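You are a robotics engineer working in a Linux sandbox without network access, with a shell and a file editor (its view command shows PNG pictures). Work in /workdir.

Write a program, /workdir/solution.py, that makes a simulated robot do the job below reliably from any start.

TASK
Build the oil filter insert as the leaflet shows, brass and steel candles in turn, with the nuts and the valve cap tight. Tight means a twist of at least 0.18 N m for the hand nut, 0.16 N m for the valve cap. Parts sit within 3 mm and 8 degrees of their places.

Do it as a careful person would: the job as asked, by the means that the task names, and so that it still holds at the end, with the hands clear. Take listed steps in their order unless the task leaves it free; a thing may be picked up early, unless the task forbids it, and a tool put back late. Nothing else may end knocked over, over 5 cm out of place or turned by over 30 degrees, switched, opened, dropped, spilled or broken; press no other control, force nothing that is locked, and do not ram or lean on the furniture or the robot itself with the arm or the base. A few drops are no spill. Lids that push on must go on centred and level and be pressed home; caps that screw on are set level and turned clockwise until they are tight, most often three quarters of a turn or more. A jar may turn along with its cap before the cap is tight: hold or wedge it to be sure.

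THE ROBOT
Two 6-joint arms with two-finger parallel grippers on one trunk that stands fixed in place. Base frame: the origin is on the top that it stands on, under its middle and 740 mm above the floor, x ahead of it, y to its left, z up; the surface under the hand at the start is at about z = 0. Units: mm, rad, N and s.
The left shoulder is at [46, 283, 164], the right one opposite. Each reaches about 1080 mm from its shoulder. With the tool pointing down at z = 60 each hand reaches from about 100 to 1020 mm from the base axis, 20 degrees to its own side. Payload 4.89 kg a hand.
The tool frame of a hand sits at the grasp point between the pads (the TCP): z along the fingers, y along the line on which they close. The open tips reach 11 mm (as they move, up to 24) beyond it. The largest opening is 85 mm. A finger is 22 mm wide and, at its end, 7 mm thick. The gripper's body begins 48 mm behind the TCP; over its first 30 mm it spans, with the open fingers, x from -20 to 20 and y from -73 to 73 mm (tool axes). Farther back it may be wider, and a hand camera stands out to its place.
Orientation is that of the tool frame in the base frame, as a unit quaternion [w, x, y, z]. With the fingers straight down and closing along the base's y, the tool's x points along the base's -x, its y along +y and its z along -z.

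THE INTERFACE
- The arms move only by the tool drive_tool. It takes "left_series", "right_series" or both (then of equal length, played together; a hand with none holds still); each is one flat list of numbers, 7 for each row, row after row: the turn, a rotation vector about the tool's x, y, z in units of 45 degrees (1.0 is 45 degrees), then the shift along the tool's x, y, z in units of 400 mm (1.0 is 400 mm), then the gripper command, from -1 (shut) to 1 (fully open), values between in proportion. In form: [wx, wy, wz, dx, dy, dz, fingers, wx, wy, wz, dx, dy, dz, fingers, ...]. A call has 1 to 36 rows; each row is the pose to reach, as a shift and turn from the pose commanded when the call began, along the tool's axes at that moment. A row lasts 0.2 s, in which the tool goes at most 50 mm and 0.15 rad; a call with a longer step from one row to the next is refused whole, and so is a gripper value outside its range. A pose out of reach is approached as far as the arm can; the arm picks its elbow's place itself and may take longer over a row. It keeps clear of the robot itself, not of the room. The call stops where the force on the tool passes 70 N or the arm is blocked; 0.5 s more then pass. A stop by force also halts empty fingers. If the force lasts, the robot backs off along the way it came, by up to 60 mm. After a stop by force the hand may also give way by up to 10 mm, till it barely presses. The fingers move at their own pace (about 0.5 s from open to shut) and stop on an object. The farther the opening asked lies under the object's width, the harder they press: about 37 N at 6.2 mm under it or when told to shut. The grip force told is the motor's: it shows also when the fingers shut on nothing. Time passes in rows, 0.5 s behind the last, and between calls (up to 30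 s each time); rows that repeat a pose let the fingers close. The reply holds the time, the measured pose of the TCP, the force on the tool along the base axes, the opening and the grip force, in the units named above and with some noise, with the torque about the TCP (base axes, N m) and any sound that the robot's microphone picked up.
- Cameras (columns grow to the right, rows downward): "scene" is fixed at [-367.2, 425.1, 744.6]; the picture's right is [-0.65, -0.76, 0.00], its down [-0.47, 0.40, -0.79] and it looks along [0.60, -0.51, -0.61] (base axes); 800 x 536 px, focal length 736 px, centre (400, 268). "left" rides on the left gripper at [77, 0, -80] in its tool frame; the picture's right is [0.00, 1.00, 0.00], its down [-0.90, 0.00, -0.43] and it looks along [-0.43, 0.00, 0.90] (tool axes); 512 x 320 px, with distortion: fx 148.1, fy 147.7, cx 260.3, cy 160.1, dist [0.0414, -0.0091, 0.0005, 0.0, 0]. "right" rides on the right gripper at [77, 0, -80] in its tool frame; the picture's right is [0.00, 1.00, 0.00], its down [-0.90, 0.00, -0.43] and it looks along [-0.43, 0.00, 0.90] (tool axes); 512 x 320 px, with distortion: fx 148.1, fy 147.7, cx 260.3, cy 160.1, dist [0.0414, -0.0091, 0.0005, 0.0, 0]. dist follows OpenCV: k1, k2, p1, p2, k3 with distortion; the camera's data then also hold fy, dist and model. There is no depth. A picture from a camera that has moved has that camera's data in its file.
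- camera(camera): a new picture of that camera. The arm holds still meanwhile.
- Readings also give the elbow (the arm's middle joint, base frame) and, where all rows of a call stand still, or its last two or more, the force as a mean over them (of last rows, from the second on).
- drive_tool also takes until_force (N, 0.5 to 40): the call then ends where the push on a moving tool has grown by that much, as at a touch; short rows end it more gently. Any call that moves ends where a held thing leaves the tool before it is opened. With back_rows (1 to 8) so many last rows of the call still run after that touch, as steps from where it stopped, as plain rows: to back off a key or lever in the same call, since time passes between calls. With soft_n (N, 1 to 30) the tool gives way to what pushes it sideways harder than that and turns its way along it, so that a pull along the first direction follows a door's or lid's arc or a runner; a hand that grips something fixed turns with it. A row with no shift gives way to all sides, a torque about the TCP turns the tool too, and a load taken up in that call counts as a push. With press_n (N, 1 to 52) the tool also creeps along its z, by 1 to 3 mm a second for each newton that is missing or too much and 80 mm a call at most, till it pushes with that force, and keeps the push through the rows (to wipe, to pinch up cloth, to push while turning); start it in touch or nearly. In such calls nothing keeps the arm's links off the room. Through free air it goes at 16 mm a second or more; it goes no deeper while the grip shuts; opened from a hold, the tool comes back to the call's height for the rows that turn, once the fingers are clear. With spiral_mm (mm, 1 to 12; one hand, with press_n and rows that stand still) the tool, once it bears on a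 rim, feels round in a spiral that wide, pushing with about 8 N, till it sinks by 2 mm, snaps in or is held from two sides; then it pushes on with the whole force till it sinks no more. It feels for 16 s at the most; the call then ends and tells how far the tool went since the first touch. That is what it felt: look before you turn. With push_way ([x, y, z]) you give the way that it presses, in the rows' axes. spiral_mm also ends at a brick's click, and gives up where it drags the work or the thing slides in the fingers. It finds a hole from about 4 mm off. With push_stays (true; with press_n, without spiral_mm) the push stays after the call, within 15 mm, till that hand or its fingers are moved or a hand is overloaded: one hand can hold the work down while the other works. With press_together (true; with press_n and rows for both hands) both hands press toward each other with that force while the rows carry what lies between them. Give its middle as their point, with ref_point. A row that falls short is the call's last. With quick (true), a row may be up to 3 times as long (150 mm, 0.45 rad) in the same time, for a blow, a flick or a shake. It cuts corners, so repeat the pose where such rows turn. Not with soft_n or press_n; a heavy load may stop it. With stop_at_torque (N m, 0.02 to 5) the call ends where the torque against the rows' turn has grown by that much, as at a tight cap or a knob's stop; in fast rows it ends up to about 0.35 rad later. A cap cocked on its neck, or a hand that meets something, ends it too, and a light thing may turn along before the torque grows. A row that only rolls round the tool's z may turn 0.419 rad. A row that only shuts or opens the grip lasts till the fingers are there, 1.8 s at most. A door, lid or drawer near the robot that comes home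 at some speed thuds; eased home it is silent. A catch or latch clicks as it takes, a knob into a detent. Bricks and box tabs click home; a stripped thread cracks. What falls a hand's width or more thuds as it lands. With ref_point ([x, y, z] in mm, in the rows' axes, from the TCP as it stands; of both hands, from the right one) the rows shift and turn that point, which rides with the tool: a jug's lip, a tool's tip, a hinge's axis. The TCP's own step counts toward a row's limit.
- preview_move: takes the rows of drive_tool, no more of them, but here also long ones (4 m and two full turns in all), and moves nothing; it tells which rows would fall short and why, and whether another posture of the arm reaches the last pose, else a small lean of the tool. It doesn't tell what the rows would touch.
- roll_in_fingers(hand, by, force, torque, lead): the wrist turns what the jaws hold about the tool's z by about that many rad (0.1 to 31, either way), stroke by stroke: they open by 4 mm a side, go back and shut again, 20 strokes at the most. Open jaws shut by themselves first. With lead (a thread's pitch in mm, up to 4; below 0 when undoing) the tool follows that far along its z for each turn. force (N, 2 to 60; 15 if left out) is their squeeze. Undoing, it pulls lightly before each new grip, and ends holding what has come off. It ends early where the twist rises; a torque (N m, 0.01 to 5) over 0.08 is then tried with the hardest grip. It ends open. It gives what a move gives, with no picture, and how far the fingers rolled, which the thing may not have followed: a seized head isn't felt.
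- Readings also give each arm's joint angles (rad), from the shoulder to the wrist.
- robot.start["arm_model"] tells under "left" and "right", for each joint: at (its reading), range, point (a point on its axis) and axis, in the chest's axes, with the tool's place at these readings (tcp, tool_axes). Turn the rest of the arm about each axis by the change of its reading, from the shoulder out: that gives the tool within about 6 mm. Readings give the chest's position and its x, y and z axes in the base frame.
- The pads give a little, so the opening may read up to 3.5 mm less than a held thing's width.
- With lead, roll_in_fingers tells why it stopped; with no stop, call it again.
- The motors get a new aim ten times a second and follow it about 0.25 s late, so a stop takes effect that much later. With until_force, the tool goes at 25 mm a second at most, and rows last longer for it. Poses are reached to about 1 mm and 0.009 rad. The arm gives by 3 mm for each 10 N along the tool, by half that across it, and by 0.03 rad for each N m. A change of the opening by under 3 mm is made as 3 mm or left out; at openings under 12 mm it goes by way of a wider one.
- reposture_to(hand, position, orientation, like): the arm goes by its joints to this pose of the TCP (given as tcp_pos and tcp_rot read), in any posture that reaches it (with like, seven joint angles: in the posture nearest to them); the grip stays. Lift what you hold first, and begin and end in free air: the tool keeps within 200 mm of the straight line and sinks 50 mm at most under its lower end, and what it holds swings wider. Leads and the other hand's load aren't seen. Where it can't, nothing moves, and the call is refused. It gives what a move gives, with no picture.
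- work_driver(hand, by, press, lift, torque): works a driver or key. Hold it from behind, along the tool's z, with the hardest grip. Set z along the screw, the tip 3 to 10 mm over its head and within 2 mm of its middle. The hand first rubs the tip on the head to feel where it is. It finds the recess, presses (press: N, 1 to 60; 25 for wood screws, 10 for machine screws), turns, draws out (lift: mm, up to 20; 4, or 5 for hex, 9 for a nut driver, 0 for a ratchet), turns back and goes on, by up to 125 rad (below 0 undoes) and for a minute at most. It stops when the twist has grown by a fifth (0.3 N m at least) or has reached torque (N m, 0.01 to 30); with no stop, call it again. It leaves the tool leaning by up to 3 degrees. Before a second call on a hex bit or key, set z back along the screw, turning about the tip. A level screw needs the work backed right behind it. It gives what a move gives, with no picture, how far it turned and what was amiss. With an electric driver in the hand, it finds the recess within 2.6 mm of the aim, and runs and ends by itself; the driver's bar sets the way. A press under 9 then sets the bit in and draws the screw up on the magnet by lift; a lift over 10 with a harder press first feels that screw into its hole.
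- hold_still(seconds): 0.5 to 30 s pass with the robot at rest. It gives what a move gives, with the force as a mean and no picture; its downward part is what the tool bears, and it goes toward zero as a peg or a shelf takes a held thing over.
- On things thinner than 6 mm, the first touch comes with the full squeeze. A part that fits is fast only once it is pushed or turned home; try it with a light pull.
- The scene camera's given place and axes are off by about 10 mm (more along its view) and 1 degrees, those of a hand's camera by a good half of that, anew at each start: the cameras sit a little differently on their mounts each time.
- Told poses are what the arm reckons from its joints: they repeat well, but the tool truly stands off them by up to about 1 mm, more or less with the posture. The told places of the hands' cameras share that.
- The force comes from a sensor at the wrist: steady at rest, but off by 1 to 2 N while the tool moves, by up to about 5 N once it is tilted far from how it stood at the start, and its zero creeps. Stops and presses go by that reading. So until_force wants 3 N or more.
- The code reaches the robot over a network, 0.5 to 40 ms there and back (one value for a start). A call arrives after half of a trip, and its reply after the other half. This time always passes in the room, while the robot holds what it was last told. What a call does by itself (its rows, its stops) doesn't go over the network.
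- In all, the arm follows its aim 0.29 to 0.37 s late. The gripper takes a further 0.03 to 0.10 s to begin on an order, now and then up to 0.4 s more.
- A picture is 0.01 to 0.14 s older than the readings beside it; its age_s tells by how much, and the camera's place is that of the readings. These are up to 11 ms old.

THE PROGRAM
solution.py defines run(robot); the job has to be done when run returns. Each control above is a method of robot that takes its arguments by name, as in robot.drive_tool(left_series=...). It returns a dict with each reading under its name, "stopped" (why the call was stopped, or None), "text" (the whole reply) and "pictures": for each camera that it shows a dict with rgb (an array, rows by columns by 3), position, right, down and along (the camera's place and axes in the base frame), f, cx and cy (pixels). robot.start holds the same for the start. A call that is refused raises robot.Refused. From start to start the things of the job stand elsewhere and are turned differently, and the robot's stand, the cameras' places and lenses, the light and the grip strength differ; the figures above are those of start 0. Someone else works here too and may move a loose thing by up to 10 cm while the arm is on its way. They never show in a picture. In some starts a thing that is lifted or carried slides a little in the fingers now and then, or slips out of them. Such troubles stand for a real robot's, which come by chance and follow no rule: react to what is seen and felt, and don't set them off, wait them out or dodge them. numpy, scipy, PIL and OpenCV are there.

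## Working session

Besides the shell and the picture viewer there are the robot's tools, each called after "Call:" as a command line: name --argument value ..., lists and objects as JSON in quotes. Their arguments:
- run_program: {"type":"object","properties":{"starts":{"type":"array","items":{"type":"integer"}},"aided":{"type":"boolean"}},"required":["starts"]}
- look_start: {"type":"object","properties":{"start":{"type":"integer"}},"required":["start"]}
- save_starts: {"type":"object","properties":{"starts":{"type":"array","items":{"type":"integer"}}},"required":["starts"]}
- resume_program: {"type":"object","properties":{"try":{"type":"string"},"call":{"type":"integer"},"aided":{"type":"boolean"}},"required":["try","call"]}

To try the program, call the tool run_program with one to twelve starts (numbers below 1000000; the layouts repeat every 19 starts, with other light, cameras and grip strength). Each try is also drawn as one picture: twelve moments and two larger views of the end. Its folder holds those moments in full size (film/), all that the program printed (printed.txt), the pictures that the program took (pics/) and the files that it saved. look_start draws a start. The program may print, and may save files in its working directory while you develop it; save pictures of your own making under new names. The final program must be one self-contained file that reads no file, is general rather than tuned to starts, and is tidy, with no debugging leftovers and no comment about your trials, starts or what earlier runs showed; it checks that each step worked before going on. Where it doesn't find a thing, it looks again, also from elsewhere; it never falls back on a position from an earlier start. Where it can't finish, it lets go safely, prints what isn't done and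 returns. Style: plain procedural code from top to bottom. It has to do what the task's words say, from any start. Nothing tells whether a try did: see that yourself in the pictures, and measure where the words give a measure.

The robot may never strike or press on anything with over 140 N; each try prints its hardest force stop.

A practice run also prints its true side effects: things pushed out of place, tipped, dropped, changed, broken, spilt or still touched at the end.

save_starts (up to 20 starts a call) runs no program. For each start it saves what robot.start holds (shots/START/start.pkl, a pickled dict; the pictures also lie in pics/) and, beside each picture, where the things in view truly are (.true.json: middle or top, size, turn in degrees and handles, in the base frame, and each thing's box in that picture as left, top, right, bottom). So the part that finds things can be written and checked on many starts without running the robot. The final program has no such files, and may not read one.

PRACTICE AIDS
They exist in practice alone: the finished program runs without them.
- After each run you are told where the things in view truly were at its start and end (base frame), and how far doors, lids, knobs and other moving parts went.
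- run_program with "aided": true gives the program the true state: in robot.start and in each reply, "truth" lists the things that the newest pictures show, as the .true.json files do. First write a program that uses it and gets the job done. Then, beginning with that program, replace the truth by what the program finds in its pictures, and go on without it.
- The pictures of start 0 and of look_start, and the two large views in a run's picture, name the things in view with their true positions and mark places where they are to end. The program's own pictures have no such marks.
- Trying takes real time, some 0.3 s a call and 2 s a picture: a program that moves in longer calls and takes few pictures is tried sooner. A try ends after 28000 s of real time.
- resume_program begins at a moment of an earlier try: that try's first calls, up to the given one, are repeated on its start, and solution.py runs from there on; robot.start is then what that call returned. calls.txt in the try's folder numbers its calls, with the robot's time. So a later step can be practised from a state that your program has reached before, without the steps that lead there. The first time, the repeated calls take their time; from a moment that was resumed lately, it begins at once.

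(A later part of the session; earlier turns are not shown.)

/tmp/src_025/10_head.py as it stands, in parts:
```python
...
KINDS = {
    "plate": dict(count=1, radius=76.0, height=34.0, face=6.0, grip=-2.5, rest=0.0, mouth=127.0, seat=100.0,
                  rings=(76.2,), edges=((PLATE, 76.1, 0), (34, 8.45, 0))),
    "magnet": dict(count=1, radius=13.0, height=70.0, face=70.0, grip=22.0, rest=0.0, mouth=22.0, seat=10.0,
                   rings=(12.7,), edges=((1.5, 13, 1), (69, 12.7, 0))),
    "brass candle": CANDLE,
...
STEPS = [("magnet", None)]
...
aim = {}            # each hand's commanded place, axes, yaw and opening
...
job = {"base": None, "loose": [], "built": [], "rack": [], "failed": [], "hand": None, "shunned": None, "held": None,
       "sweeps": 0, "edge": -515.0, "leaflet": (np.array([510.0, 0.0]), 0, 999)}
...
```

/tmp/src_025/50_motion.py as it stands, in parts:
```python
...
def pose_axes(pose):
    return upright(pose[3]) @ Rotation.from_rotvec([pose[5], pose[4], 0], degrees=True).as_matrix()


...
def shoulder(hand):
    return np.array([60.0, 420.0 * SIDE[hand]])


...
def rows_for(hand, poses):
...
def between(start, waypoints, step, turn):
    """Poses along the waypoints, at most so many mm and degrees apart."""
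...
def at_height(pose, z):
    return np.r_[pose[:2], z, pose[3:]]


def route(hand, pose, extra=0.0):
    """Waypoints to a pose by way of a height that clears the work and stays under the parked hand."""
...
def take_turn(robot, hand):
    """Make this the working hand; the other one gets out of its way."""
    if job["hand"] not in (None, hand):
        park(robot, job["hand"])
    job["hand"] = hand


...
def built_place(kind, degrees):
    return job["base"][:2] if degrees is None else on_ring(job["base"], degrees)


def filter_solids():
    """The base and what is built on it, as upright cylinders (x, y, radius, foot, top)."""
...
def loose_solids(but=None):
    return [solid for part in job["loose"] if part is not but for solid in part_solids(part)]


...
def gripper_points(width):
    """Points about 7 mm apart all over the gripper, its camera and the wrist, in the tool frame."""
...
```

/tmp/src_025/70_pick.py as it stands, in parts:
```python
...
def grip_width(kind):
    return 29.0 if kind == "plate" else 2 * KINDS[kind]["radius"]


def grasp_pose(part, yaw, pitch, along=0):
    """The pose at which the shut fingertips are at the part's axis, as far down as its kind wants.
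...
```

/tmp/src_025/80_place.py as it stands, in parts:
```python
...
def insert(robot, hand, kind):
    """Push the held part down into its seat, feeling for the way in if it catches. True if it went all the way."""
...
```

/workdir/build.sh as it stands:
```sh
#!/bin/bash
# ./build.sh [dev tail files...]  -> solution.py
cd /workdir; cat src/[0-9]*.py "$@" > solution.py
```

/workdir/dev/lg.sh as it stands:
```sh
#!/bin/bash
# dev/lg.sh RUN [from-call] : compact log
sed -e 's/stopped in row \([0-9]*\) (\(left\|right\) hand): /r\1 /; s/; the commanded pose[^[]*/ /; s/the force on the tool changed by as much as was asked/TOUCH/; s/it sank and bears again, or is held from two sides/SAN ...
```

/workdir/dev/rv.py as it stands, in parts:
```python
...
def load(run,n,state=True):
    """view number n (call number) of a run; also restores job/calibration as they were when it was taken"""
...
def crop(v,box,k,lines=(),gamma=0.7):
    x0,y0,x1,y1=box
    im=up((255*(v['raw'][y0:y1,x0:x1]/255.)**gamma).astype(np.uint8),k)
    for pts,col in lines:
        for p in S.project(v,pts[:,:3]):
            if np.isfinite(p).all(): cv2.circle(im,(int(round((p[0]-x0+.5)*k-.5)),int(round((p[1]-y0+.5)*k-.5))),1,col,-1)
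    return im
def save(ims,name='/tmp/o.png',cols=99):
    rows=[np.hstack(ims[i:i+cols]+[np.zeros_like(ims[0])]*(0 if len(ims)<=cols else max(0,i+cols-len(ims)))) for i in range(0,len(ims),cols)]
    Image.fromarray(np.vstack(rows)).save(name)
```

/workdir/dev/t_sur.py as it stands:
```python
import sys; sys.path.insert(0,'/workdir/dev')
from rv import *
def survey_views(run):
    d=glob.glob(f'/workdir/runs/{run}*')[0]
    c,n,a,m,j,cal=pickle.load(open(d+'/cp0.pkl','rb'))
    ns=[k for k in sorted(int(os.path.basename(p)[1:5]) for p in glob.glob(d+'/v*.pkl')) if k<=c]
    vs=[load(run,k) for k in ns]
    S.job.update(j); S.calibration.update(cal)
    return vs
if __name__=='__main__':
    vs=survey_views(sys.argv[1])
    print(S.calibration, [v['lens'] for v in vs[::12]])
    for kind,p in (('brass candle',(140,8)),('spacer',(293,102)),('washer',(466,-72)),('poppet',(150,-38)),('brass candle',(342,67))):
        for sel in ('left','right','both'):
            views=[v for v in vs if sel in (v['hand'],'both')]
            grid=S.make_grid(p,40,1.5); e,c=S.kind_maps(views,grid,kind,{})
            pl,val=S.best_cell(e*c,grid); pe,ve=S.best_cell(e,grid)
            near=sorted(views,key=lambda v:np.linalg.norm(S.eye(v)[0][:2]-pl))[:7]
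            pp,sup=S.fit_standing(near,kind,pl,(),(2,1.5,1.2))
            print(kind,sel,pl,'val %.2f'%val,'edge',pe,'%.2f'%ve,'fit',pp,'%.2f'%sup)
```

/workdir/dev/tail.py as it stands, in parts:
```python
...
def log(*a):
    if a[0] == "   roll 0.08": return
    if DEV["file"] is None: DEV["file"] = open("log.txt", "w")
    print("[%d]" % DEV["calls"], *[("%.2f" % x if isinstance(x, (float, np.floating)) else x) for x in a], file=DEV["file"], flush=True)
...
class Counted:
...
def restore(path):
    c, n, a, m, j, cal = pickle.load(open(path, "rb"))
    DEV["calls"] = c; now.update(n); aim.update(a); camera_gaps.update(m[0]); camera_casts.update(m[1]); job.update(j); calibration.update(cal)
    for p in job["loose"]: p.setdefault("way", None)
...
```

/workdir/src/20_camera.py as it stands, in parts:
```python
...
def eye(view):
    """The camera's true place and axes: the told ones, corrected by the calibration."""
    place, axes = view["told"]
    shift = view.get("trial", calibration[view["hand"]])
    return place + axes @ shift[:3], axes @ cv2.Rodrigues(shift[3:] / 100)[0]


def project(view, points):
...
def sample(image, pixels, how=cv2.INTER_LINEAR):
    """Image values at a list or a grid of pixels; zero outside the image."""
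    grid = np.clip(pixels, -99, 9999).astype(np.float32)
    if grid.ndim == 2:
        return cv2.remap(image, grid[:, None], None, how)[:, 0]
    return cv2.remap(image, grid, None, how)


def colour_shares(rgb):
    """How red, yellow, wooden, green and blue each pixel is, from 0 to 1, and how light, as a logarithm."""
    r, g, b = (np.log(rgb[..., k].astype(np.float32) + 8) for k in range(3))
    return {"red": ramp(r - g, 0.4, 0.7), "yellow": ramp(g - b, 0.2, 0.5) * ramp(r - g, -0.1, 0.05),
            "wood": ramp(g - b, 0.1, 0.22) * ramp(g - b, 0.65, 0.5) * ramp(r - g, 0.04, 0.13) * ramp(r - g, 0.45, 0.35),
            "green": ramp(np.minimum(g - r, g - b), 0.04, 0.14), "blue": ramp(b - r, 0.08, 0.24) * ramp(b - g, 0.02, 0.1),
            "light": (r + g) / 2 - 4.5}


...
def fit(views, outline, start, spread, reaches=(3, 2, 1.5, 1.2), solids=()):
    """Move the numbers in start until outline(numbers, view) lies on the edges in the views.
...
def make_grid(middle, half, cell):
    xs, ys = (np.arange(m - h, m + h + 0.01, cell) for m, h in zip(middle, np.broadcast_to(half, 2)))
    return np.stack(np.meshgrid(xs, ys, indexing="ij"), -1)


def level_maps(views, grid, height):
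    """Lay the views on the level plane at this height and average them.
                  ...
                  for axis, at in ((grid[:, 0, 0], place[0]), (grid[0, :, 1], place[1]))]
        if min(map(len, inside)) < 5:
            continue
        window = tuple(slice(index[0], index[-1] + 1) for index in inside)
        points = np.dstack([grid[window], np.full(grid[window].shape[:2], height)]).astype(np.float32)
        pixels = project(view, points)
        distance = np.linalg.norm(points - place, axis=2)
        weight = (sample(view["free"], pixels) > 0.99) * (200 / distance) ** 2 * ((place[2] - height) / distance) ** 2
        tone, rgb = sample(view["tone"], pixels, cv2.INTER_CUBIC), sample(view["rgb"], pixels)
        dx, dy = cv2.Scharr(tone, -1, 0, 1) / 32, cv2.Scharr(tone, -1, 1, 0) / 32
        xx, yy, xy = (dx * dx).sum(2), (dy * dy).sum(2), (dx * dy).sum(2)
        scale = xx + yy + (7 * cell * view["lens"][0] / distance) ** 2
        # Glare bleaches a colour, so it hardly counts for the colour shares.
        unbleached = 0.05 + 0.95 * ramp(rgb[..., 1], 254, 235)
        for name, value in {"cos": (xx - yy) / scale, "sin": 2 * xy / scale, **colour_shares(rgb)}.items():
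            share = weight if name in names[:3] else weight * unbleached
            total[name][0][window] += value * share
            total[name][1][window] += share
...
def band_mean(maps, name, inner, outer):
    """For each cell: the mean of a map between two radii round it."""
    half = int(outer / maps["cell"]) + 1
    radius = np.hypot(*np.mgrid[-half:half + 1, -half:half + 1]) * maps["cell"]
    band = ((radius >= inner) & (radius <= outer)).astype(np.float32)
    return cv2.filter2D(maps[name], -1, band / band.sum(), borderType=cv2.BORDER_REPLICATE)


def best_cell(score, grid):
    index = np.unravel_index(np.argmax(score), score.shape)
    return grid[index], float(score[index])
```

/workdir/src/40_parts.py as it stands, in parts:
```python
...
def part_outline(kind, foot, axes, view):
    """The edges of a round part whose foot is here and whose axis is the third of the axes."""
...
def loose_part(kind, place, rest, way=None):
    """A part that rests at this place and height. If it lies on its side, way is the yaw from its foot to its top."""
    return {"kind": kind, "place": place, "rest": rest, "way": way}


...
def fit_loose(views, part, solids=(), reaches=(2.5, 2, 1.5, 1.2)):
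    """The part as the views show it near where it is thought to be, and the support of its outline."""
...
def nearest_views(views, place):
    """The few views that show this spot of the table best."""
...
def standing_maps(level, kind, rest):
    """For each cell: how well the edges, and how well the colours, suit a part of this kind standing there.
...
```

```bash
cd /workdir && cat > /tmp/t1.py <<'E'
import sys; sys.path.insert(0,'/workdir/dev')
from t_sur import *
from functools import lru_cache
ims=[]
for run,at in (('025_start37',(169,177)),('021_start26',None),('021_start28',None)):
    vs=survey_views(run)
    if at is None: at=[p['place'] for p in S.job['loose'] if p['kind']=='cap'][0]
    grid=S.make_grid(at,60,1.5)
    level=lru_cache(5)(lambda h:S.level_maps(vs,grid,h))
    e,c=S.standing_maps(level,'cap',0.0)
    p=S.best_cell(e,grid)[0]
    i=np.unravel_index(np.argmax(e),e.shape)
    print(run,p,'edge',e[i],'col there',c[i],{k:round(float(S.band_mean(level(24.0),k,0,15)[i]),2) for k in ('red','yellow','green','blue','light')},'blue ring',S.band_mean(level(0),'blue',22.8,36.8)[i],'light ring',S.band_mean(level(0),'light',22.8,36.8)[i])
    part,sup=S.fit_loose(S.nearest_views(vs,p),S.loose_part('cap',p,0.0),(),(2,1.5,1.2))
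    print(part,sup)
    for v in S.nearest_views(vs,p):
        q=S.project(v,np.r_[p,24][None])[0].astype(int); x0=np.clip(q[0]-30,0,452); y0=np.clip(q[1]-30,0,260)
        print(v['hand'],S.eye(v)[0],q, v['raw'][q[1],q[0]], v['rgb'][q[1],q[0]])
        ims.append(crop(v,(x0,y0,x0+60,y0+60),3,gamma=1))
save(ims,cols=5)
E
python3 /tmp/t1.py
```

```text
025_start37 [169. 177.] edge 0.89882094 col there 0.038867194 {'red': 0.0, 'yellow': 0.33, 'green': 0.0, 'blue': 0.0, 'light': 0.78} blue ring 0.646567 light ring 0.3925006
{'kind': 'cap', 'place': array([168.51, 177.63]), 'rest': 0.0, 'way': None} 0.7585978835978834
left [183.62 193.77 295.62] [249  97] [255 255 191] [255 255 230]
left [220.16 181.04 295.01] [268  50] [255 255 255] [255 255 255]
right [274.53 -92.17 305.08] [363 179] [114  81  24] [114  85  28]
right [ 260.07 -161.04  254.85] [479 141] [104  74  21] [105  78  25]
left [418.28  16.23 325.31] [74 42] [165 117  40] [165 128  49]
021_start26 [293.48 307.27] edge 0.83776104 col there 0.5275141 {'red': 0.0, 'yellow': 0.56, 'green': 0.0, 'blue': 0.0, 'light': 0.33} blue ring 0.65731704 light ring 0.11608644
{'kind': 'cap', 'place': array([293.5 , 308.78]), 'rest': 0.0, 'way': None} 0.8146993891288906
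left [342.32 319.97 300.84] [291  78] [255 255 255] [255 255 255]
left [215.67 180.89 301.42] [307 152] [76 54 15] [76 55 16]
left [183.32 199.16 301.02] [354  14] [97 69 21] [97 70 22]
left [413.78   0.83 251.23] [ 31 107] [94 68 22] [94 69 23]
right [401.07 -56.74 255.57] [110 210] [97 70 22] [97 72 24]
021_start28 [533.58 156.54] edge 0.6580442 col there 1.0 {'red': 0.12, 'yellow': 0.81, 'green': -0.0, 'blue': 0.0, 'light': 0.0} blue ring 0.55407083 light ring -0.232939
{'kind': 'cap', 'place': array([535.04, 156.53]), 'rest': 0.0, 'way': None} 0.5847794578272915
left [443.35 187.58 297.04] [243 140] [152 105  33] [152 115  40]
left [418.77  37.29 297.13] [364  74] [94 62 17] [93 66 20]
right [406.62 -39.76 248.67] [60 35] [124  89  28] [124  92  31]
right [316.55  64.28 248.08] [456  37] [167  53  42] [164  53  46]
left [404.51 132.29 327.63] [331  51] [71 44 10] [71 49 14]
```

View /tmp/o.png

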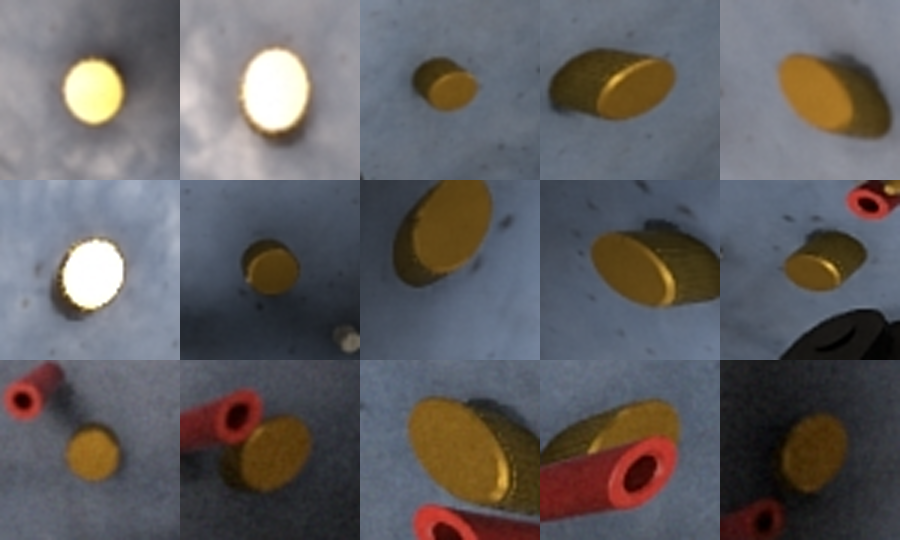

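```bash
cd /workdir && python3 - <<'E'
p='/workdir/src/20_camera.py'; s=open(p).read()
s=s.replace('''sample(view["rgb"], pixels)
        dx, dy''','''sample(view["rgb"], pixels).astype(np.float32)
        dx, dy''').replace("np.log(rgb[..., k].astype(np.float32) + 8)","np.log(rgb[..., k] + 8)")
open(p,'w').write(s)
E
grep -n "colour_shares" src/*.py; ./build.sh dev/tail.py; python3 /tmp/t1.py | grep edge;  cd /tmp && (python3 /workdir/dev/t_all.py 025_start37 025_start20 025_start23 025_start27 025_start32 025_start33 021_start29 021_start30 019_start19 > /tmp/a1.txt 2>&1 &) ; python3 /workdir/dev/t_all.py 025_start34 025_start35 025_start36 021_start25 021_start26 021_start28 021_start31 019_start21 019_start22 019_start24 > /tmp/a2.txt 2>&1; cat /tmp/a1.txt /tmp/a2.txt
```

```text
src/20_camera.py:73:def colour_shares(rgb):
src/20_camera.py:193:        for name, value in {"cos": (xx - yy) / scale, "sin": 2 * xy / scale, **colour_shares(rgb)}.items():
025_start37 [169. 177.] edge 0.89882094 col there 1.0 {'red': 0.0, 'yellow': 0.83, 'green': 0.0, 'blue': -0.0, 'light': 0.78} blue ring 0.725341 light ring 0.3925006
021_start26 [293.48 307.27] edge 0.83776104 col there 1.0 {'red': 0.0, 'yellow': 0.92, 'green': 0.0, 'blue': 0.0, 'light': 0.33} blue ring 0.74803424 light ring 0.11608644
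021_start28 [533.58 156.54] edge 0.6580442 col there 1.0 {'red': 0.13, 'yellow': 0.86, 'green': -0.0, 'blue': 0.0, 'light': 0.0} blue ring 0.59525824 light ring -0.232939
025_start37 missing {} new [('cap', array([168., 178.]), None)] low [(0.59, 'washer'), (0.6, 'washer'), (0.6, 'washer')] cap 0.84 false [(0.36, 'spring', 'lying', 'on spring')] [(0.34, 'plate', '', 'on ')]
025_start20 missing {} new [] low [(0.54, 'washer'), (0.59, 'washer'), (0.61, 'washer')] cap 0.86 false [(0.36, 'cap', 'lying', 'on cap')] [(0.33, 'washer', '', 'on ')]
025_start23 missing {} new [] low [(0.54, 'spring'), (0.54, 'washer'), (0.56, 'washer')] cap 0.84 false [(0.35, 'plate', '', 'on ')] [(0.35, 'plate', '', 'on ')]
025_start27 missing {} new [] low [(0.56, 'washer'), (0.56, 'washer'), (0.59, 'steel candle')] cap 0.79 false [(0.37, 'washer', '', 'on nut')] [(0.35, 'plate', '', 'on ')]
025_start32 missing {} new [] low [(0.5, 'steel candle'), (0.57, 'washer'), (0.57, 'washer')] cap 0.87 false [(0.4, 'cap', 'lying', 'on cap')] [(0.32, 'plate', '', 'on ')]
025_start33 missing {} new [] low [(0.5, 'washer'), (0.53, 'steel candle'), (0.53, 'washer')] cap 0.76 false [(0.42, 'washer', '', 'on nut')] [(0.34, 'plate', '', 'on ')]
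021_start29 missing {} new [] low [(0.54, 'washer'), (0.58, 'washer'), (0.6, 'brass candle')] cap 0.83 false [(0.35, 'spring', 'lying', 'on spring')] [(0.31, 'washer', '', 'on ')]
021_start30 missing {} new [] low [(0.53, 'magnet'), (0.54, 'washer'), (0.54, 'washer')] cap 0.76 false [(0.37, 'washer', '', 'on nut')] [(0.31, 'plate', '', 'on ')]
019_start19 missing {} new [] low [(0.57, 'washer'), (0.59, 'washer'), (0.61, 'washer')] cap 0.87 false [(0.36, 'washer', '', 'on nut')] [(0.32, 'plate', '', 'on ')]
025_start34 missing {} new [] low [(0.57, 'washer'), (0.58, 'washer'), (0.61, 'washer')] cap 0.80 false [(0.36, 'washer', '', 'on nut')] [(0.35, 'plate', '', 'on ')]
025_start35 missing {} new [] low [(0.57, 'steel candle'), (0.57, 'washer'), (0.59, 'washer')] cap 0.81 false [(0.36, 'washer', '', 'on nut')] [(0.34, 'plate', '', 'on ')]
025_start36 missing {} new [] low [(0.51, 'washer'), (0.53, 'washer'), (0.59, 'washer')] cap 0.77 false [(0.38, 'washer', '', 'on nut')] [(0.33, 'plate', '', 'on ')]
021_start25 missing {} new [] low [(0.53, 'washer'), (0.54, 'washer'), (0.56, 'washer')] cap 0.86 false [(0.32, 'magnet', '', 'on steel candle')] [(0.31, 'washer', '', 'on ')]
021_start26 missing {} new [] low [(0.65, 'washer'), (0.66, 'washer'), (0.67, 'washer')] cap 0.82 false [(0.36, 'washer', '', 'on nut')] [(0.35, 'plate', '', 'on ')]
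021_start28 missing {} new [] low [(0.53, 'washer'), (0.54, 'washer'), (0.56, 'washer')] cap 0.63 false [(0.35, 'steel candle', '', 'on magnet')] [(0.31, 'plate', '', 'on ')]
021_start31 missing {} new [] low [(0.43, 'washer'), (0.46, 'washer'), (0.55, 'washer')] cap 0.73 false [(0.36, 'washer', '', 'on nut')] [(0.32, 'plate', '', 'on ')]
019_start21 missing {} new [] low [(0.51, 'washer'), (0.52, 'washer'), (0.57, 'washer')] cap 0.83 false [(0.43, 'cap', 'lying', 'on cap')] [(0.31, 'plate', '', 'on ')]
019_start22 missing {} new [] low [(0.52, 'washer'), (0.52, 'washer'), (0.56, 'washer')] cap 0.80 false [(0.32, 'cap', 'lying', 'on cap')] [(0.31, 'plate', '', 'on ')]
019_start24 missing {} new [('poppet', array([149., -38.]), None), ('spacer', array([293., 102.]), None), ('brass candle', array([139.,   8.]), None), ('spring', array([449.,  94.]), None), ('steel candle', array([ 263., -191.]), None), ('washer', array([466., -72.]), None), ('washer', array([467., -17.]), None), ('washer', array([ 464., -127.]), None)] low [(0.57, 'washer'), (0.61, 'washer'), (0.61, 'washer')] cap 0.82 false [(0.39, 'washer', '', 'on nut')] [(0.35, 'washer', '', 'on ')]
```

```bash
cd /workdir && diff -q src /tmp/src_025; cat dev/t_room.py | head -30; python3 - <<'E'
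import pickle,numpy as np
np.set_printoptions(precision=2,suppress=True)
d=pickle.load(open('/workdir/shots/13/start.pkl','rb'))
m=d['arm_model']['left']
print(m.keys() if isinstance(m,dict) else type(m))
print(m)
E
```

```text
Files src/20_camera.py and /tmp/src_025/20_camera.py differ
Files src/40_parts.py and /tmp/src_025/40_parts.py differ
import sys; sys.path.insert(0,'/workdir/dev')
from t_sur import *
ims=[]
for run in sys.argv[1:]:
    vs=survey_views(run)
    grid=S.make_grid((420,-50),(360,760),4.0)
    m=S.level_maps(vs,grid,0.0)
    im=np.dstack([(m['light']+1.5)/2.5,(m['light']+1.5)/2.5*0.5+0.5*m['wood'],m['blue']]).clip(0,1)
    im=(255*im[::-1,::-1]).astype(np.uint8).copy()
    cv2.putText(im,run[4:],(5,175),0,0.45,(255,255,255))
    ims.append(im)
save(ims,cols=3)
dict_keys(['at', 'range', 'point', 'axis', 'slides', 'tcp', 'tool_axes'])
{'at': [-0.5976, -0.29618, 0.0, 1.82247, 1.52612, 1.57097, -0.59795], 'range': [[-2.96706, 2.96706], [-1.65806, 1.95477], [0.0, 0.0], [0.03491, 2.86234], [-1.15192, 4.76475], [-2.96706, 2.96706], [-3.05433, 3.05433]], 'point': [[60.0, 420.0, 0.0], [137.7, 305.9, 0.0], [137.7, 305.9, 0.0], [-38.6, 344.4, 406.5], [285.1, 564.8, 424.0], [356.6, 459.8, 424.0], [439.2, 516.1, 324.0]], 'axis': [[0.0, 0.0, -1.0], [-0.5627, 0.8266, 0.0], [0.0, 0.0, 0.0], [-0.5627, 0.8266, 0.0], [0.5627, -0.8266, 0.0], [0.8266, 0.5627, -0.0001], [0.0002, 0.0, 1.0]], 'slides': [False, False, False, False, False, False, False], 'tcp': [439.2, 516.1, 181.9], 'tool_axes': [[-1.0, 0.0003, 0.0002], [0.0003, 1.0, 0.0], [-0.0002, 0.0, -1.0]]}
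```

```bash
cd /workdir && for s in 20 23 27 33 34 35 36; do echo "== $s"; W=190 dev/lg.sh 025_start$s | grep -E "tighten|JAMMED|SPIRAL|UNSEATED|NO GRASP|NO SPOT" | cut -c1-170; done | head -80
```

```text
== 20
[408] tighten [0. 0.18 0.12 0.06 0.15 0.3 0.25] 27.00
[456] tighten [0. 0.19 0.29 0.28] 27.00
[508] tighten [0. 0.17 0.13 0.07 0.14 0.28 0.28] 26.80
[524] tighten [0. 0.23 0.22 0.13 0.12 0.09 0.26 0.26] 26.80
[537] tighten [0. 0.13 0.09 0.14 0.3 0.3 ] 26.70
[563] tighten [0. 0.07 0.07 0.23 0.28 0.24 0.19 0.15 0.09 0.15 0.29 0.23 0.22 0.19 0.12 0.04 0.19 0.28 0.26] 27.10
[646] tighten [0. 0.29 0.31] 27.00
== 23
[311] SPIRAL r3 SANK [305.83 -60.41 105.89] [-1.0, 0.0, 0.8] 473.90
[424] tighten [0. 0.36 0.47] 41.00
[471] tighten [0. 0.29 0.35] 40.80
[523] tighten [0. 0.32 0.2 0.14 0.14 0.28 0.42] 40.70
[534] tighten [0. 0.41 0.45] 40.10
[544] tighten [0. 0.49 0.35] 40.50
[556] tighten [0. 0.18 0.08 0.26 0.48] 40.80
[624] tighten [0. 0.25 0.3 ] 40.60
== 27
[460] tighten [0. 0.23 0.24 0.2 0.15 0.09 0.02 0.14 0.26 0.22 0.17 0.14 0.08 0. 0.2 0.28 0.23 0.16 0.1 0.08] 22.10
[512] tighten [0. 0.15 0.1 0.06 0.12 0.26 0.27] 21.80
[576] tighten [0. 0.17 0.15 0.11 0.08 0.24 0.23 0.16 0.16 0.12 0.05 0.1 0.27 0.19 0.19 0.16 0.09 0.02 0.16 0.29] 21.90
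[604] tighten [0. 0.29 0.22 0.18 0.15 0.09 0.02 0.19 0.29 0.2 0.2 0.12 0.06 0.09 0.26 0.24 0.2 0.16 0.09 0.07] 22.20
[615] tighten [0. 0.09 0.25 0.25] 21.90
[642] tighten [0. 0.11 0.04 0.21 0.25 0.19 0.17 0.12 0.08 0.1 0.25 0.22 0.21 0.16 0.11 0.04 0.18 0.3 0.23 0.19] 21.60
[713] tighten [0. 0.14 0.19 0.21 0.25 0.28] 21.90
== 33
[428] tighten [0. 0.16 0.08 0.05 0.13 0.27 0.23 0.21 0.12 0.09 0.01 0.18 0.28 0.21 0.18 0.11 0.09 0.07 0.24 0.22] 24.70
[493] tighten [0. 0.17 0.09 0.04 0.13 0.22 0.21 0.19 0.13 0.09 0.01 0.15 0.28 0.2 0.18 0.13 0.06 0.05 0.21 0.13] 24.80
[571] tighten [0. 0.14 0.09 0.05 0.13 0.29 0.22 0.18 0.13 0.09 0. 0.16 0.17 0.22 0.18 0.12 0.06 0.02 0.13 0.24] 24.60
[599] tighten [0. 0.22 0.21 0.13 0.1 0.02 0.13 0.26 0.24 0.1 0.11 0.08 0. 0.17 0.29 0.2 0.16 0.1 0.03 0.07] 24.60
[626] tighten [0. 0.1 0.02 0.17 0.31 0.22 0.16 0.12 0.07 0.08 0.23 0.24 0.2 0.16 0.1 0.05 0.12 0.25 0.23 0.18] 24.30
[653] tighten [0. 0.24 0.19 0.16 0.12 0.05 0.13 0.25 0.22 0.19 0.15 0.09 0.01 0.18 0.23 0.21 0.16 0.12 0.06 0.08] 24.50
[751] tighten [0. 0.24 0.17 0.09 0.19 0.3 0.29] 25.10
== 34
[449] tighten [0. 0.15 0.09 0.04 0.24 0.34 0.34] 33.90
[499] tighten [0. 0.05 0.12 0.3 0.35] 34.00
[551] tighten [0. 0.2 0.12 0.05 0.09 0.28 0.32] 34.10
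[562] tighten [0. 0.39 0.29] 34.00
[574] tighten [0. 0.06 0.14 0.29 0.31] 33.80
[586] tighten [0. 0.07 0.1 0.29 0.32] 33.70
[655] tighten [0. 0.26 0.29] 34.00
== 35
[399] tighten [0. 0.16 0.12 0.05 0.14 0.29 0.24 0.2 0.17 0.11 0.02 0.2 0.35 0.2 0.19 0.17 0.09 0.07 0.21 0.3 ] 26.50
[457] tighten [0. 0.16 0.1 0.08 0.21 0.27 0.23 0.2 0.15 0.06 0.12 0.28 0.29] 26.80
[516] tighten [0. 0.18 0.12 0.08 0.15 0.3 0.24 0.24 0.16 0.14 0.03 0.17 0.35 0.26] 26.80
[532] tighten [0. 0.23 0.17 0.14 0.1 0.18 0.33 0.27] 26.40
[545] tighten [0. 0.14 0.09 0.15 0.31 0.29] 27.00
[559] tighten [0. 0.2 0.11 0.03 0.2 0.35 0.25] 27.20
[633] tighten [0. 0.16 0.21 0.25 0.22 0.18 0.11 0.31 0.31] 27.10
== 36
[412] tighten [0. 0.16 0.28 0.37] 26.50
[464] tighten [0. 0.27 0.2 0.16 0.11 0.17 0.3 0.3 ] 27.30
[534] tighten [0. 0.13 0.21 0.17 0.13 0.07 0.2 0.24 0.28 0.28] 27.30
[546] tighten [0. 0.14 0.33 0.28] 26.90
[559] tighten [0. 0.12 0.05 0.21 0.37 0.26] 27.30
[576] tighten [0. 0.32 0.21 0.2 0.18 0.13 0.08 0.24 0.36 0.25] 26.80
[666] tighten [0. 0.23 0.26] 26.80
```

```bash
cd /workdir && grep "cp0.pkl" runs/025_start32/log.txt && cat > dev/x.py <<'E'
def run(robot):
    robot = Counted(robot); restore("/workdir/runs/025_start32/cp0.pkl")
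    global log
    say = log; log = lambda *a: None
    for kind, place in (("poppet", (161.4, 400.2)), ("washer", (150.5, 420.0)), ("washer", (125, 340.0))):
        part = loose_part(kind, np.array(place), 0.0)
        for hand in ("right", "left"):
            take_turn(robot, hand)
            aim[hand]["width"] = grip_width(kind) + 10
            for pitch in (35, 45, 55, 65):
                for slant in (0, 1):
                    line = ""
                    for yaw in range(-90, 61, 15):
                        pose = grasp_pose(part, yaw, pitch)
                        top = at_height(pose, 175); top[:2] -= slant * pose_axes(pose)[:2, 2] * (175 - pose[2])
                        way = route(hand, top) + [pose]
                        poses = between(aim[hand]["pose"], way[:-1], 150, 30) + between(top, [pose], 25, 30)
                        t = robot.preview_move(**rows_for(hand, poses))["text"]
                        c = "  ok" if "fall short" not in t else "%3d%s" % (len(poses) - int(t.split("(row ")[1].split(":")[0]), "B" if "robot's body" in t[:150] else "O" if "other arm" in t[:150] else "R")
                        line += " " + c
                    say(kind, place, hand, pitch, slant, line)
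E
./build.sh dev/tail.py dev/x.py
```

```text
[75] == checkpoint cp0.pkl clock 90.80 real 209
```

Call:
resume_program --try "025_start32" --call 75

```text
start 32: the program ran to its end; ended at 130 s after 533 calls; force stops 0; side effects: none; picture: runs/026_start32/film.png
truly, at the start (base frame, mm): filter base middle [320.0, 73.0, 63.0], turned 94.0 degrees; magnet core middle [468.0, -126.0, 35.0], turned -119.0 degrees; brass filter candle middle [222.0, 227.0, 50.0], turned -67.0 degrees; steel filter candle middle [144.0, -5.0, 50.0], turned -109.0 degrees; brass filter candle middle [352.0, 246.0, 50.0], turned -100.0 degrees; steel filter candle middle [290.0, -63.0, 50.0], turned -106.0 degrees; brass filter candle middle [401.0, 215.0, 50.0], turned -72.0 degrees; steel filter candle middle [404.0, -86.0, 50.0], turned -85.0 degrees; spacer tube middle [340.0, 190.0, 39.0], turned -58.0 degrees; thick washer middle [465.0, 130.0, 16.0], turned -90.0 degrees; spacer tube middle [458.0, 362.0, 39.0], turned -79.0 degrees; thick washer middle [465.0, 75.0, 16.0], turned -90.0 degrees; spacer tube middle [557.0, 365.0, 39.0], turned -97.0 degrees; thick washer middle [465.0, 20.0, 16.0], turned -90.0 degrees; filter top plate middle [194.0, -217.0, 17.0], turned -47.0 degrees; valve poppet middle [162.0, 401.0, 8.0], turned 61.0 degrees
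truly, at the end (base frame, mm): filter base middle [320.0, 73.0, 63.0], turned 94.0 degrees; magnet core middle [468.0, -126.0, 35.0], turned -119.0 degrees; brass filter candle middle [222.0, 227.0, 50.0], turned -67.0 degrees; steel filter candle middle [144.0, -5.0, 50.0], turned -109.0 degrees; brass filter candle middle [352.0, 246.0, 50.0], turned -100.0 degrees; steel filter candle middle [290.0, -63.0, 50.0], turned -106.0 degrees; brass filter candle middle [401.0, 215.0, 50.0], turned -72.0 degrees; steel filter candle middle [404.0, -86.0, 50.0], turned -85.0 degrees; spacer tube middle [340.0, 190.0, 39.0], turned -58.0 degrees; thick washer middle [465.0, 130.0, 16.0], turned -90.0 degrees; spacer tube middle [458.0, 362.0, 39.0], turned -79.0 degrees; thick washer middle [465.0, 75.0, 16.0], turned -90.0 degrees; spacer tube middle [557.0, 365.0, 39.0], turned -97.0 degrees; thick washer middle [465.0, 20.0, 16.0], turned -90.0 degrees; filter top plate middle [194.0, -217.0, 17.0], turned -47.0 degrees; valve poppet middle [162.0, 401.0, 8.0], turned 61.0 degrees
```

```bash
cd /workdir && echo "yaw:  -90 -75 -60 -45 -30 -15 0 15 30 45 60"; grep -v EXTRA runs/026_start32/log.txt | cut -d' ' -f2-
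```

```text
yaw:  -90 -75 -60 -45 -30 -15 0 15 30 45 60
poppet (161.4, 400.2) right 35 0    6O   6O   6O   6O   2B   ok   1B   6R   6R   6R   6R
poppet (161.4, 400.2) right 35 1    7O   6O   2B   1B   ok   ok   ok   7R   7R   8R   8R
poppet (161.4, 400.2) right 45 0    6O   6O   6O   2B   ok   ok   ok   6R   6R   6R   6R
poppet (161.4, 400.2) right 45 1    8O   5O   2B   0B   ok   ok   8R   8R   9R   9R   9R
poppet (161.4, 400.2) right 55 0    7O   7O   7O   2B   ok   ok   ok   7R   7R   7R   7R
poppet (161.4, 400.2) right 55 1    8O   2B   1B   0B   ok   ok   8R   8R   9R   9R   9R
poppet (161.4, 400.2) right 65 0    7O   7O   7O   2B   ok   ok   7R   7R   7R   7R   8R
poppet (161.4, 400.2) right 65 1    8O   2B   1B   ok   ok   ok   9R   9R  10R  10R  10R
poppet (161.4, 400.2) left 35 0    6B   6B   6B   6B   5B   6B   6B   6B   6B   6B   6B
poppet (161.4, 400.2) left 35 1    2B   2B   2B   1B   ok   ok   ok   1B   2B   3B   6B
poppet (161.4, 400.2) left 45 0    6B   6B   6B   6B   1B   5B   6B   6B   6B   6B   6B
poppet (161.4, 400.2) left 45 1    3B   2B   2B   0B   ok   ok   ok   0B   1B   2B   2B
poppet (161.4, 400.2) left 55 0    7B   7B   7B   2B   ok   ok   7B   7B   7B   7B   7B
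poppet (161.4, 400.2) left 55 1    3B   2B   1B   0B   ok   ok   ok   0B   1B   1B   2B
poppet (161.4, 400.2) left 65 0    7B   7B   7B   2B   ok   ok   ok   7B   7B   7B   7B
poppet (161.4, 400.2) left 65 1    3B   2B   1B   ok   ok   ok   ok   ok   0B   1B   2B
washer (150.5, 420.0) right 35 0    6O   6O   6O   6O   6O   6O   5O   6R   6R   6R   6R
washer (150.5, 420.0) right 35 1    7O   4O   2B   2B   1B   1B   7R   7R   7R   8R   8R
washer (150.5, 420.0) right 45 0    6O   6O   6O   6O   6O   6O   2B   6R   6R   6R   7R
washer (150.5, 420.0) right 45 1    8O   4O   2B   1B   1B   1B   8R   8R   9R   9R   9R
washer (150.5, 420.0) right 55 0    7O   7O   7O   7O   7O   6O   7R   7R   7R   8R   8R
washer (150.5, 420.0) right 55 1    8O   3B   1B   1B   1B   0B   8R   9R   9R   9R  10R
washer (150.5, 420.0) right 65 0    7O   7O   7O   7O   7O   6O   7R   7R   8R   8R   8R
washer (150.5, 420.0) right 65 1    8O   3B   1B   1B   1B   0B   9R  10R  10R  11R  11R
washer (150.5, 420.0) left 35 0    6B   6B   6B   6B   6B   6B   6B   6B   6B   6B   6B
washer (150.5, 420.0) left 35 1    4B   3B   2B   2B   1B   1B   1B   2B   2B   2B   5B
washer (150.5, 420.0) left 45 0    6B   6B   6B   6B   6B   6B   6B   6B   6B   6B   6B
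washer (150.5, 420.0) left 45 1    3B   3B   2B   1B   1B   1B   1B   1B   2B   2B   2B
washer (150.5, 420.0) left 55 0    7B   7B   7B   7B   7B   7B   7B   7B   7B   7B   7B
washer (150.5, 420.0) left 55 1    3B   3B   1B   1B   1B   1B   1B   1B   1B   2B   2B
washer (150.5, 420.0) left 65 0    7B   7B   7B   7B   7B   7B   7B   7B   7B   7B   7B
washer (150.5, 420.0) left 65 1    4B   3B   1B   1B   1B   0B   0B   1B   1B   1B   2B
washer (125, 340.0) right 35 0    6O   6O   6O   6O   6O   6O   6O   6O   6O   6O   6O
washer (125, 340.0) right 35 1    7O   6O   3O   ok   ok   1B   1B   2B   7R   7R   7R
washer (125, 340.0) right 45 0    6O   6O   6O   6O   6O   6O   6O   6O   6R   6R   6R
washer (125, 340.0) right 45 1    8O   5O   ok   ok   ok   1B   1B   8R   8R   8R   9R
washer (125, 340.0) right 55 0    7O   7O   7O   7O   7O   7O   7O   7O   7R   7R   7R
washer (125, 340.0) right 55 1    7O   ok   ok   ok   ok   0B   1B   8R   8R   9R   9R
washer (125, 340.0) right 65 0    7O   7O   7O   7O   6O   3B   7O   7R   7R   7R   7R
washer (125, 340.0) right 65 1    6O   ok   ok   ok   ok   ok   9R   9R  10R  10R  10R
washer (125, 340.0) left 35 0    6B   2B   3B   5B   6B   6B   6B   6B   6B   6B   6B
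washer (125, 340.0) left 35 1    1B   1B   ok   ok   0B   1B   2B   5B   7B   7B   7B
washer (125, 340.0) left 45 0    5B   2B   2B   2B   6B   6B   6B   6B   6B   6B   6B
washer (125, 340.0) left 45 1    1B   0B   ok   ok   ok   1B   1B   2B   6B   8B   8B
washer (125, 340.0) left 55 0    3B   3B   2B   2B   6B   7B   7B   7B   7B   7B   7B
washer (125, 340.0) left 55 1    1B   0B   ok   ok   ok   0B   1B   1B   4B   7B   8B
washer (125, 340.0) left 65 0    3B   3B   2B   2B   2B   7B   7B   7B   7B   7B   7B
washer (125, 340.0) left 65 1    0B   ok   ok   ok   ok   0B   1B   1B   2B   6B   8B
```

```bash
cd /workdir && cat > /tmp/t2.py <<'E'
import sys,re; sys.path.insert(0,'/workdir')
import numpy as np, solution as S
rows=[]
for l in open('/workdir/runs/026_start32/log.txt'):
    m=re.match(r'\[\d+\] (\w+) \((.*), (.*)\) (\w+) (\d+) 1 (.*)',l)
    if not m: continue
    kind,place,hand,pitch=m[1],np.array([float(m[2]),float(m[3])]),m[4],int(m[5])
    for yaw,c in zip(range(-90,61,15),m[6].split()):
        if c.endswith('R') or (c!='ok' and int(c[:-1])>3): continue
        pose=S.grasp_pose(S.loose_part(kind,place,0.0),yaw,pitch)
        P=pose[:3]+S.gripper_points(S.grip_width(kind)+10)@S.pose_axes(pose).T
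        r=np.hypot(*(P[:,:2]-S.shoulder('left')).T)
        rows.append((c=='ok',r,P[:,2]))
best=[]
for r1 in range(80,104,2):
  for h1 in (20,30,40,50,60,80,120):
    for r2 in range(60,104,3):
        g=np.array([min(np.maximum(r-r1,z-h1).min(),np.maximum(r-r2,z-230).min()) for ok,r,z in rows]); ok=np.array([x[0] for x in rows])
        best.append((((g>0)!=ok).sum(),((g<=0)&ok).sum(),r1,h1,r2))
print(len(rows),sorted(best)[:12])
E
python3 /tmp/t2.py
```

```text
175 [(np.int64(9), np.int64(1), 88, 30, 60), (np.int64(9), np.int64(1), 88, 40, 60), (np.int64(9), np.int64(1), 88, 50, 60), (np.int64(9), np.int64(1), 88, 60, 60), (np.int64(9), np.int64(1), 88, 80, 60), (np.int64(9), np.int64(1), 88, 120, 60), (np.int64(9), np.int64(2), 88, 30, 63), (np.int64(9), np.int64(2), 88, 40, 63), (np.int64(9), np.int64(2), 88, 50, 63), (np.int64(9), np.int64(2), 88, 60, 63), (np.int64(9), np.int64(2), 88, 80, 63), (np.int64(9), np.int64(2), 88, 120, 63)]
```

```bash
cd /workdir && cat > /tmp/t3.py <<'E'
import sys; sys.path.insert(0,'/workdir/dev')
from rv import *
from collections import defaultdict
S.log=lambda *a:None
res=defaultdict(list)
def sup(view,kind,deg,h,outer):
    spot=np.r_[S.built_place(kind,deg),h]
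    def outline(at,view):
        l,w=S.part_outline(kind,at,np.eye(3),view)
        return l, w*(np.linalg.norm(l[:,:2]-at[:2],axis=1)>6*outer)
    return S.fit([view],outline,spot,(2,2,0.5),(2,1.5,1.2),S.filter_solids()+S.loose_solids())[1]
for d in sorted(glob.glob('/workdir/runs/025_*'))+sorted(glob.glob('/workdir/runs/021_*')):
    run=os.path.basename(d)
    for m in re.finditer(r'\[(\d+)\] +seated (.*?) \[',open(d+'/log.txt').read()):
        v=load(run,int(m[1])); n=len(S.job['built']); kind,deg=S.STEPS[n]
        if kind!=m[2] or 'edge' not in S.job: continue
        res[kind,'true'].append([sup(v,kind,deg,S.KINDS[kind]['seat'],o) for o in (0,1)]+[int(run[-2:])])
        S.job['built']=S.job['built']+[(kind,deg)]
        # the empty seats that are seen from straight above: the next part on the same axis, and others of the same step
        nxt={'washer':'nut','poppet':'spring','spring':'cap','plate':'poppet'}.get(kind)
        if nxt: res[nxt,'empty-above'].append([sup(v,nxt,deg,S.KINDS[nxt].get('deep',S.KINDS[nxt]['seat']) if 'pitch' in S.KINDS[nxt] else S.KINDS[nxt]['seat'],o) for o in (0,1)]+[int(run[-2:])])
        if n<19 and S.STEPS[n+1][1] is not None:
            k2,d2=S.STEPS[n+1]
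            res[k2,'empty-aside'].append([sup(v,k2,d2,S.KINDS[k2]['deep'] if 'pitch' in S.KINDS[k2] else S.KINDS[k2]['seat'],o) for o in (0,1)]+[int(run[-2:])])
for k in sorted(res):
    a=np.array(res[k]); 
    print(k,len(a),'all',np.percentile(a[:,0],[0,10,50,90,100]),'outer',np.percentile(a[:,1],[0,10,50,90,100]), 'minrun',a[np.argmin(a[:,1]),2])
E
python3 /tmp/t3.py
```

```text
('brass candle', 'empty-aside') 54 all [0.16 0.2  0.27 0.41 0.52] outer [0.18 0.23 0.29 0.45 0.56] minrun 29.0
('brass candle', 'true') 54 all [0.68 0.76 0.86 0.94 0.98] outer [0.64 0.76 0.86 0.94 0.99] minrun 23.0
('cap', 'empty-above') 12 all [0.22 0.25 0.31 0.36 0.43] outer [0.22 0.25 0.31 0.36 0.43] minrun 25.0
('cap', 'true') 12 all [0.66 0.76 0.8  0.88 0.88] outer [0.66 0.76 0.8  0.88 0.88] minrun 27.0
('magnet', 'true') 18 all [0.61 0.69 0.75 0.8  0.83] outer [0.61 0.69 0.75 0.8  0.83] minrun 29.0
('nut', 'empty-above') 48 all [0.05 0.13 0.17 0.25 0.3 ] outer [0.1  0.12 0.16 0.23 0.28] minrun 20.0
('nut', 'empty-aside') 45 all [0.   0.   0.12 0.26 0.34] outer [0.   0.   0.09 0.22 0.3 ] minrun 23.0
('nut', 'true') 44 all [0.4  0.52 0.67 0.78 0.85] outer [0.41 0.55 0.67 0.79 0.81] minrun 28.0
('plate', 'true') 16 all [0.88 0.92 0.93 0.98 0.99] outer [0.88 0.92 0.93 0.98 0.99] minrun 23.0
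('poppet', 'empty-above') 16 all [0. 0. 0. 0. 0.] outer [0. 0. 0. 0. 0.] minrun 20.0
('poppet', 'true') 5 all [0. 0. 0. 0. 0.] outer [0. 0. 0. 0. 0.] minrun 25.0
('spacer', 'empty-aside') 51 all [0.   0.1  0.22 0.52 0.7 ] outer [0.   0.1  0.24 0.47 0.73] minrun 33.0
('spacer', 'true') 51 all [0.55 0.65 0.83 0.9  0.95] outer [0.59 0.7  0.88 0.96 0.99] minrun 33.0
('spring', 'empty-above') 5 all [0.23 0.25 0.35 0.41 0.43] outer [0.38 0.46 0.63 0.71 0.73] minrun 25.0
('spring', 'true') 12 all [0.64 0.67 0.77 0.86 0.87] outer [0.7  0.76 0.89 0.94 0.95] minrun 28.0
('steel candle', 'empty-aside') 54 all [0.   0.11 0.25 0.46 0.59] outer [0.   0.12 0.26 0.46 0.59] minrun 32.0
('steel candle', 'true') 53 all [0.56 0.62 0.76 0.86 0.92] outer [0.5  0.62 0.75 0.86 0.93] minrun 35.0
('washer', 'empty-aside') 49 all [0.   0.   0.18 0.52 0.68] outer [0.   0.   0.01 0.17 0.24] minrun 20.0
('washer', 'true') 48 all [0.47 0.58 0.78 0.88 1.  ] outer [0.46 0.86 0.94 1.   1.  ] minrun 37.0
```

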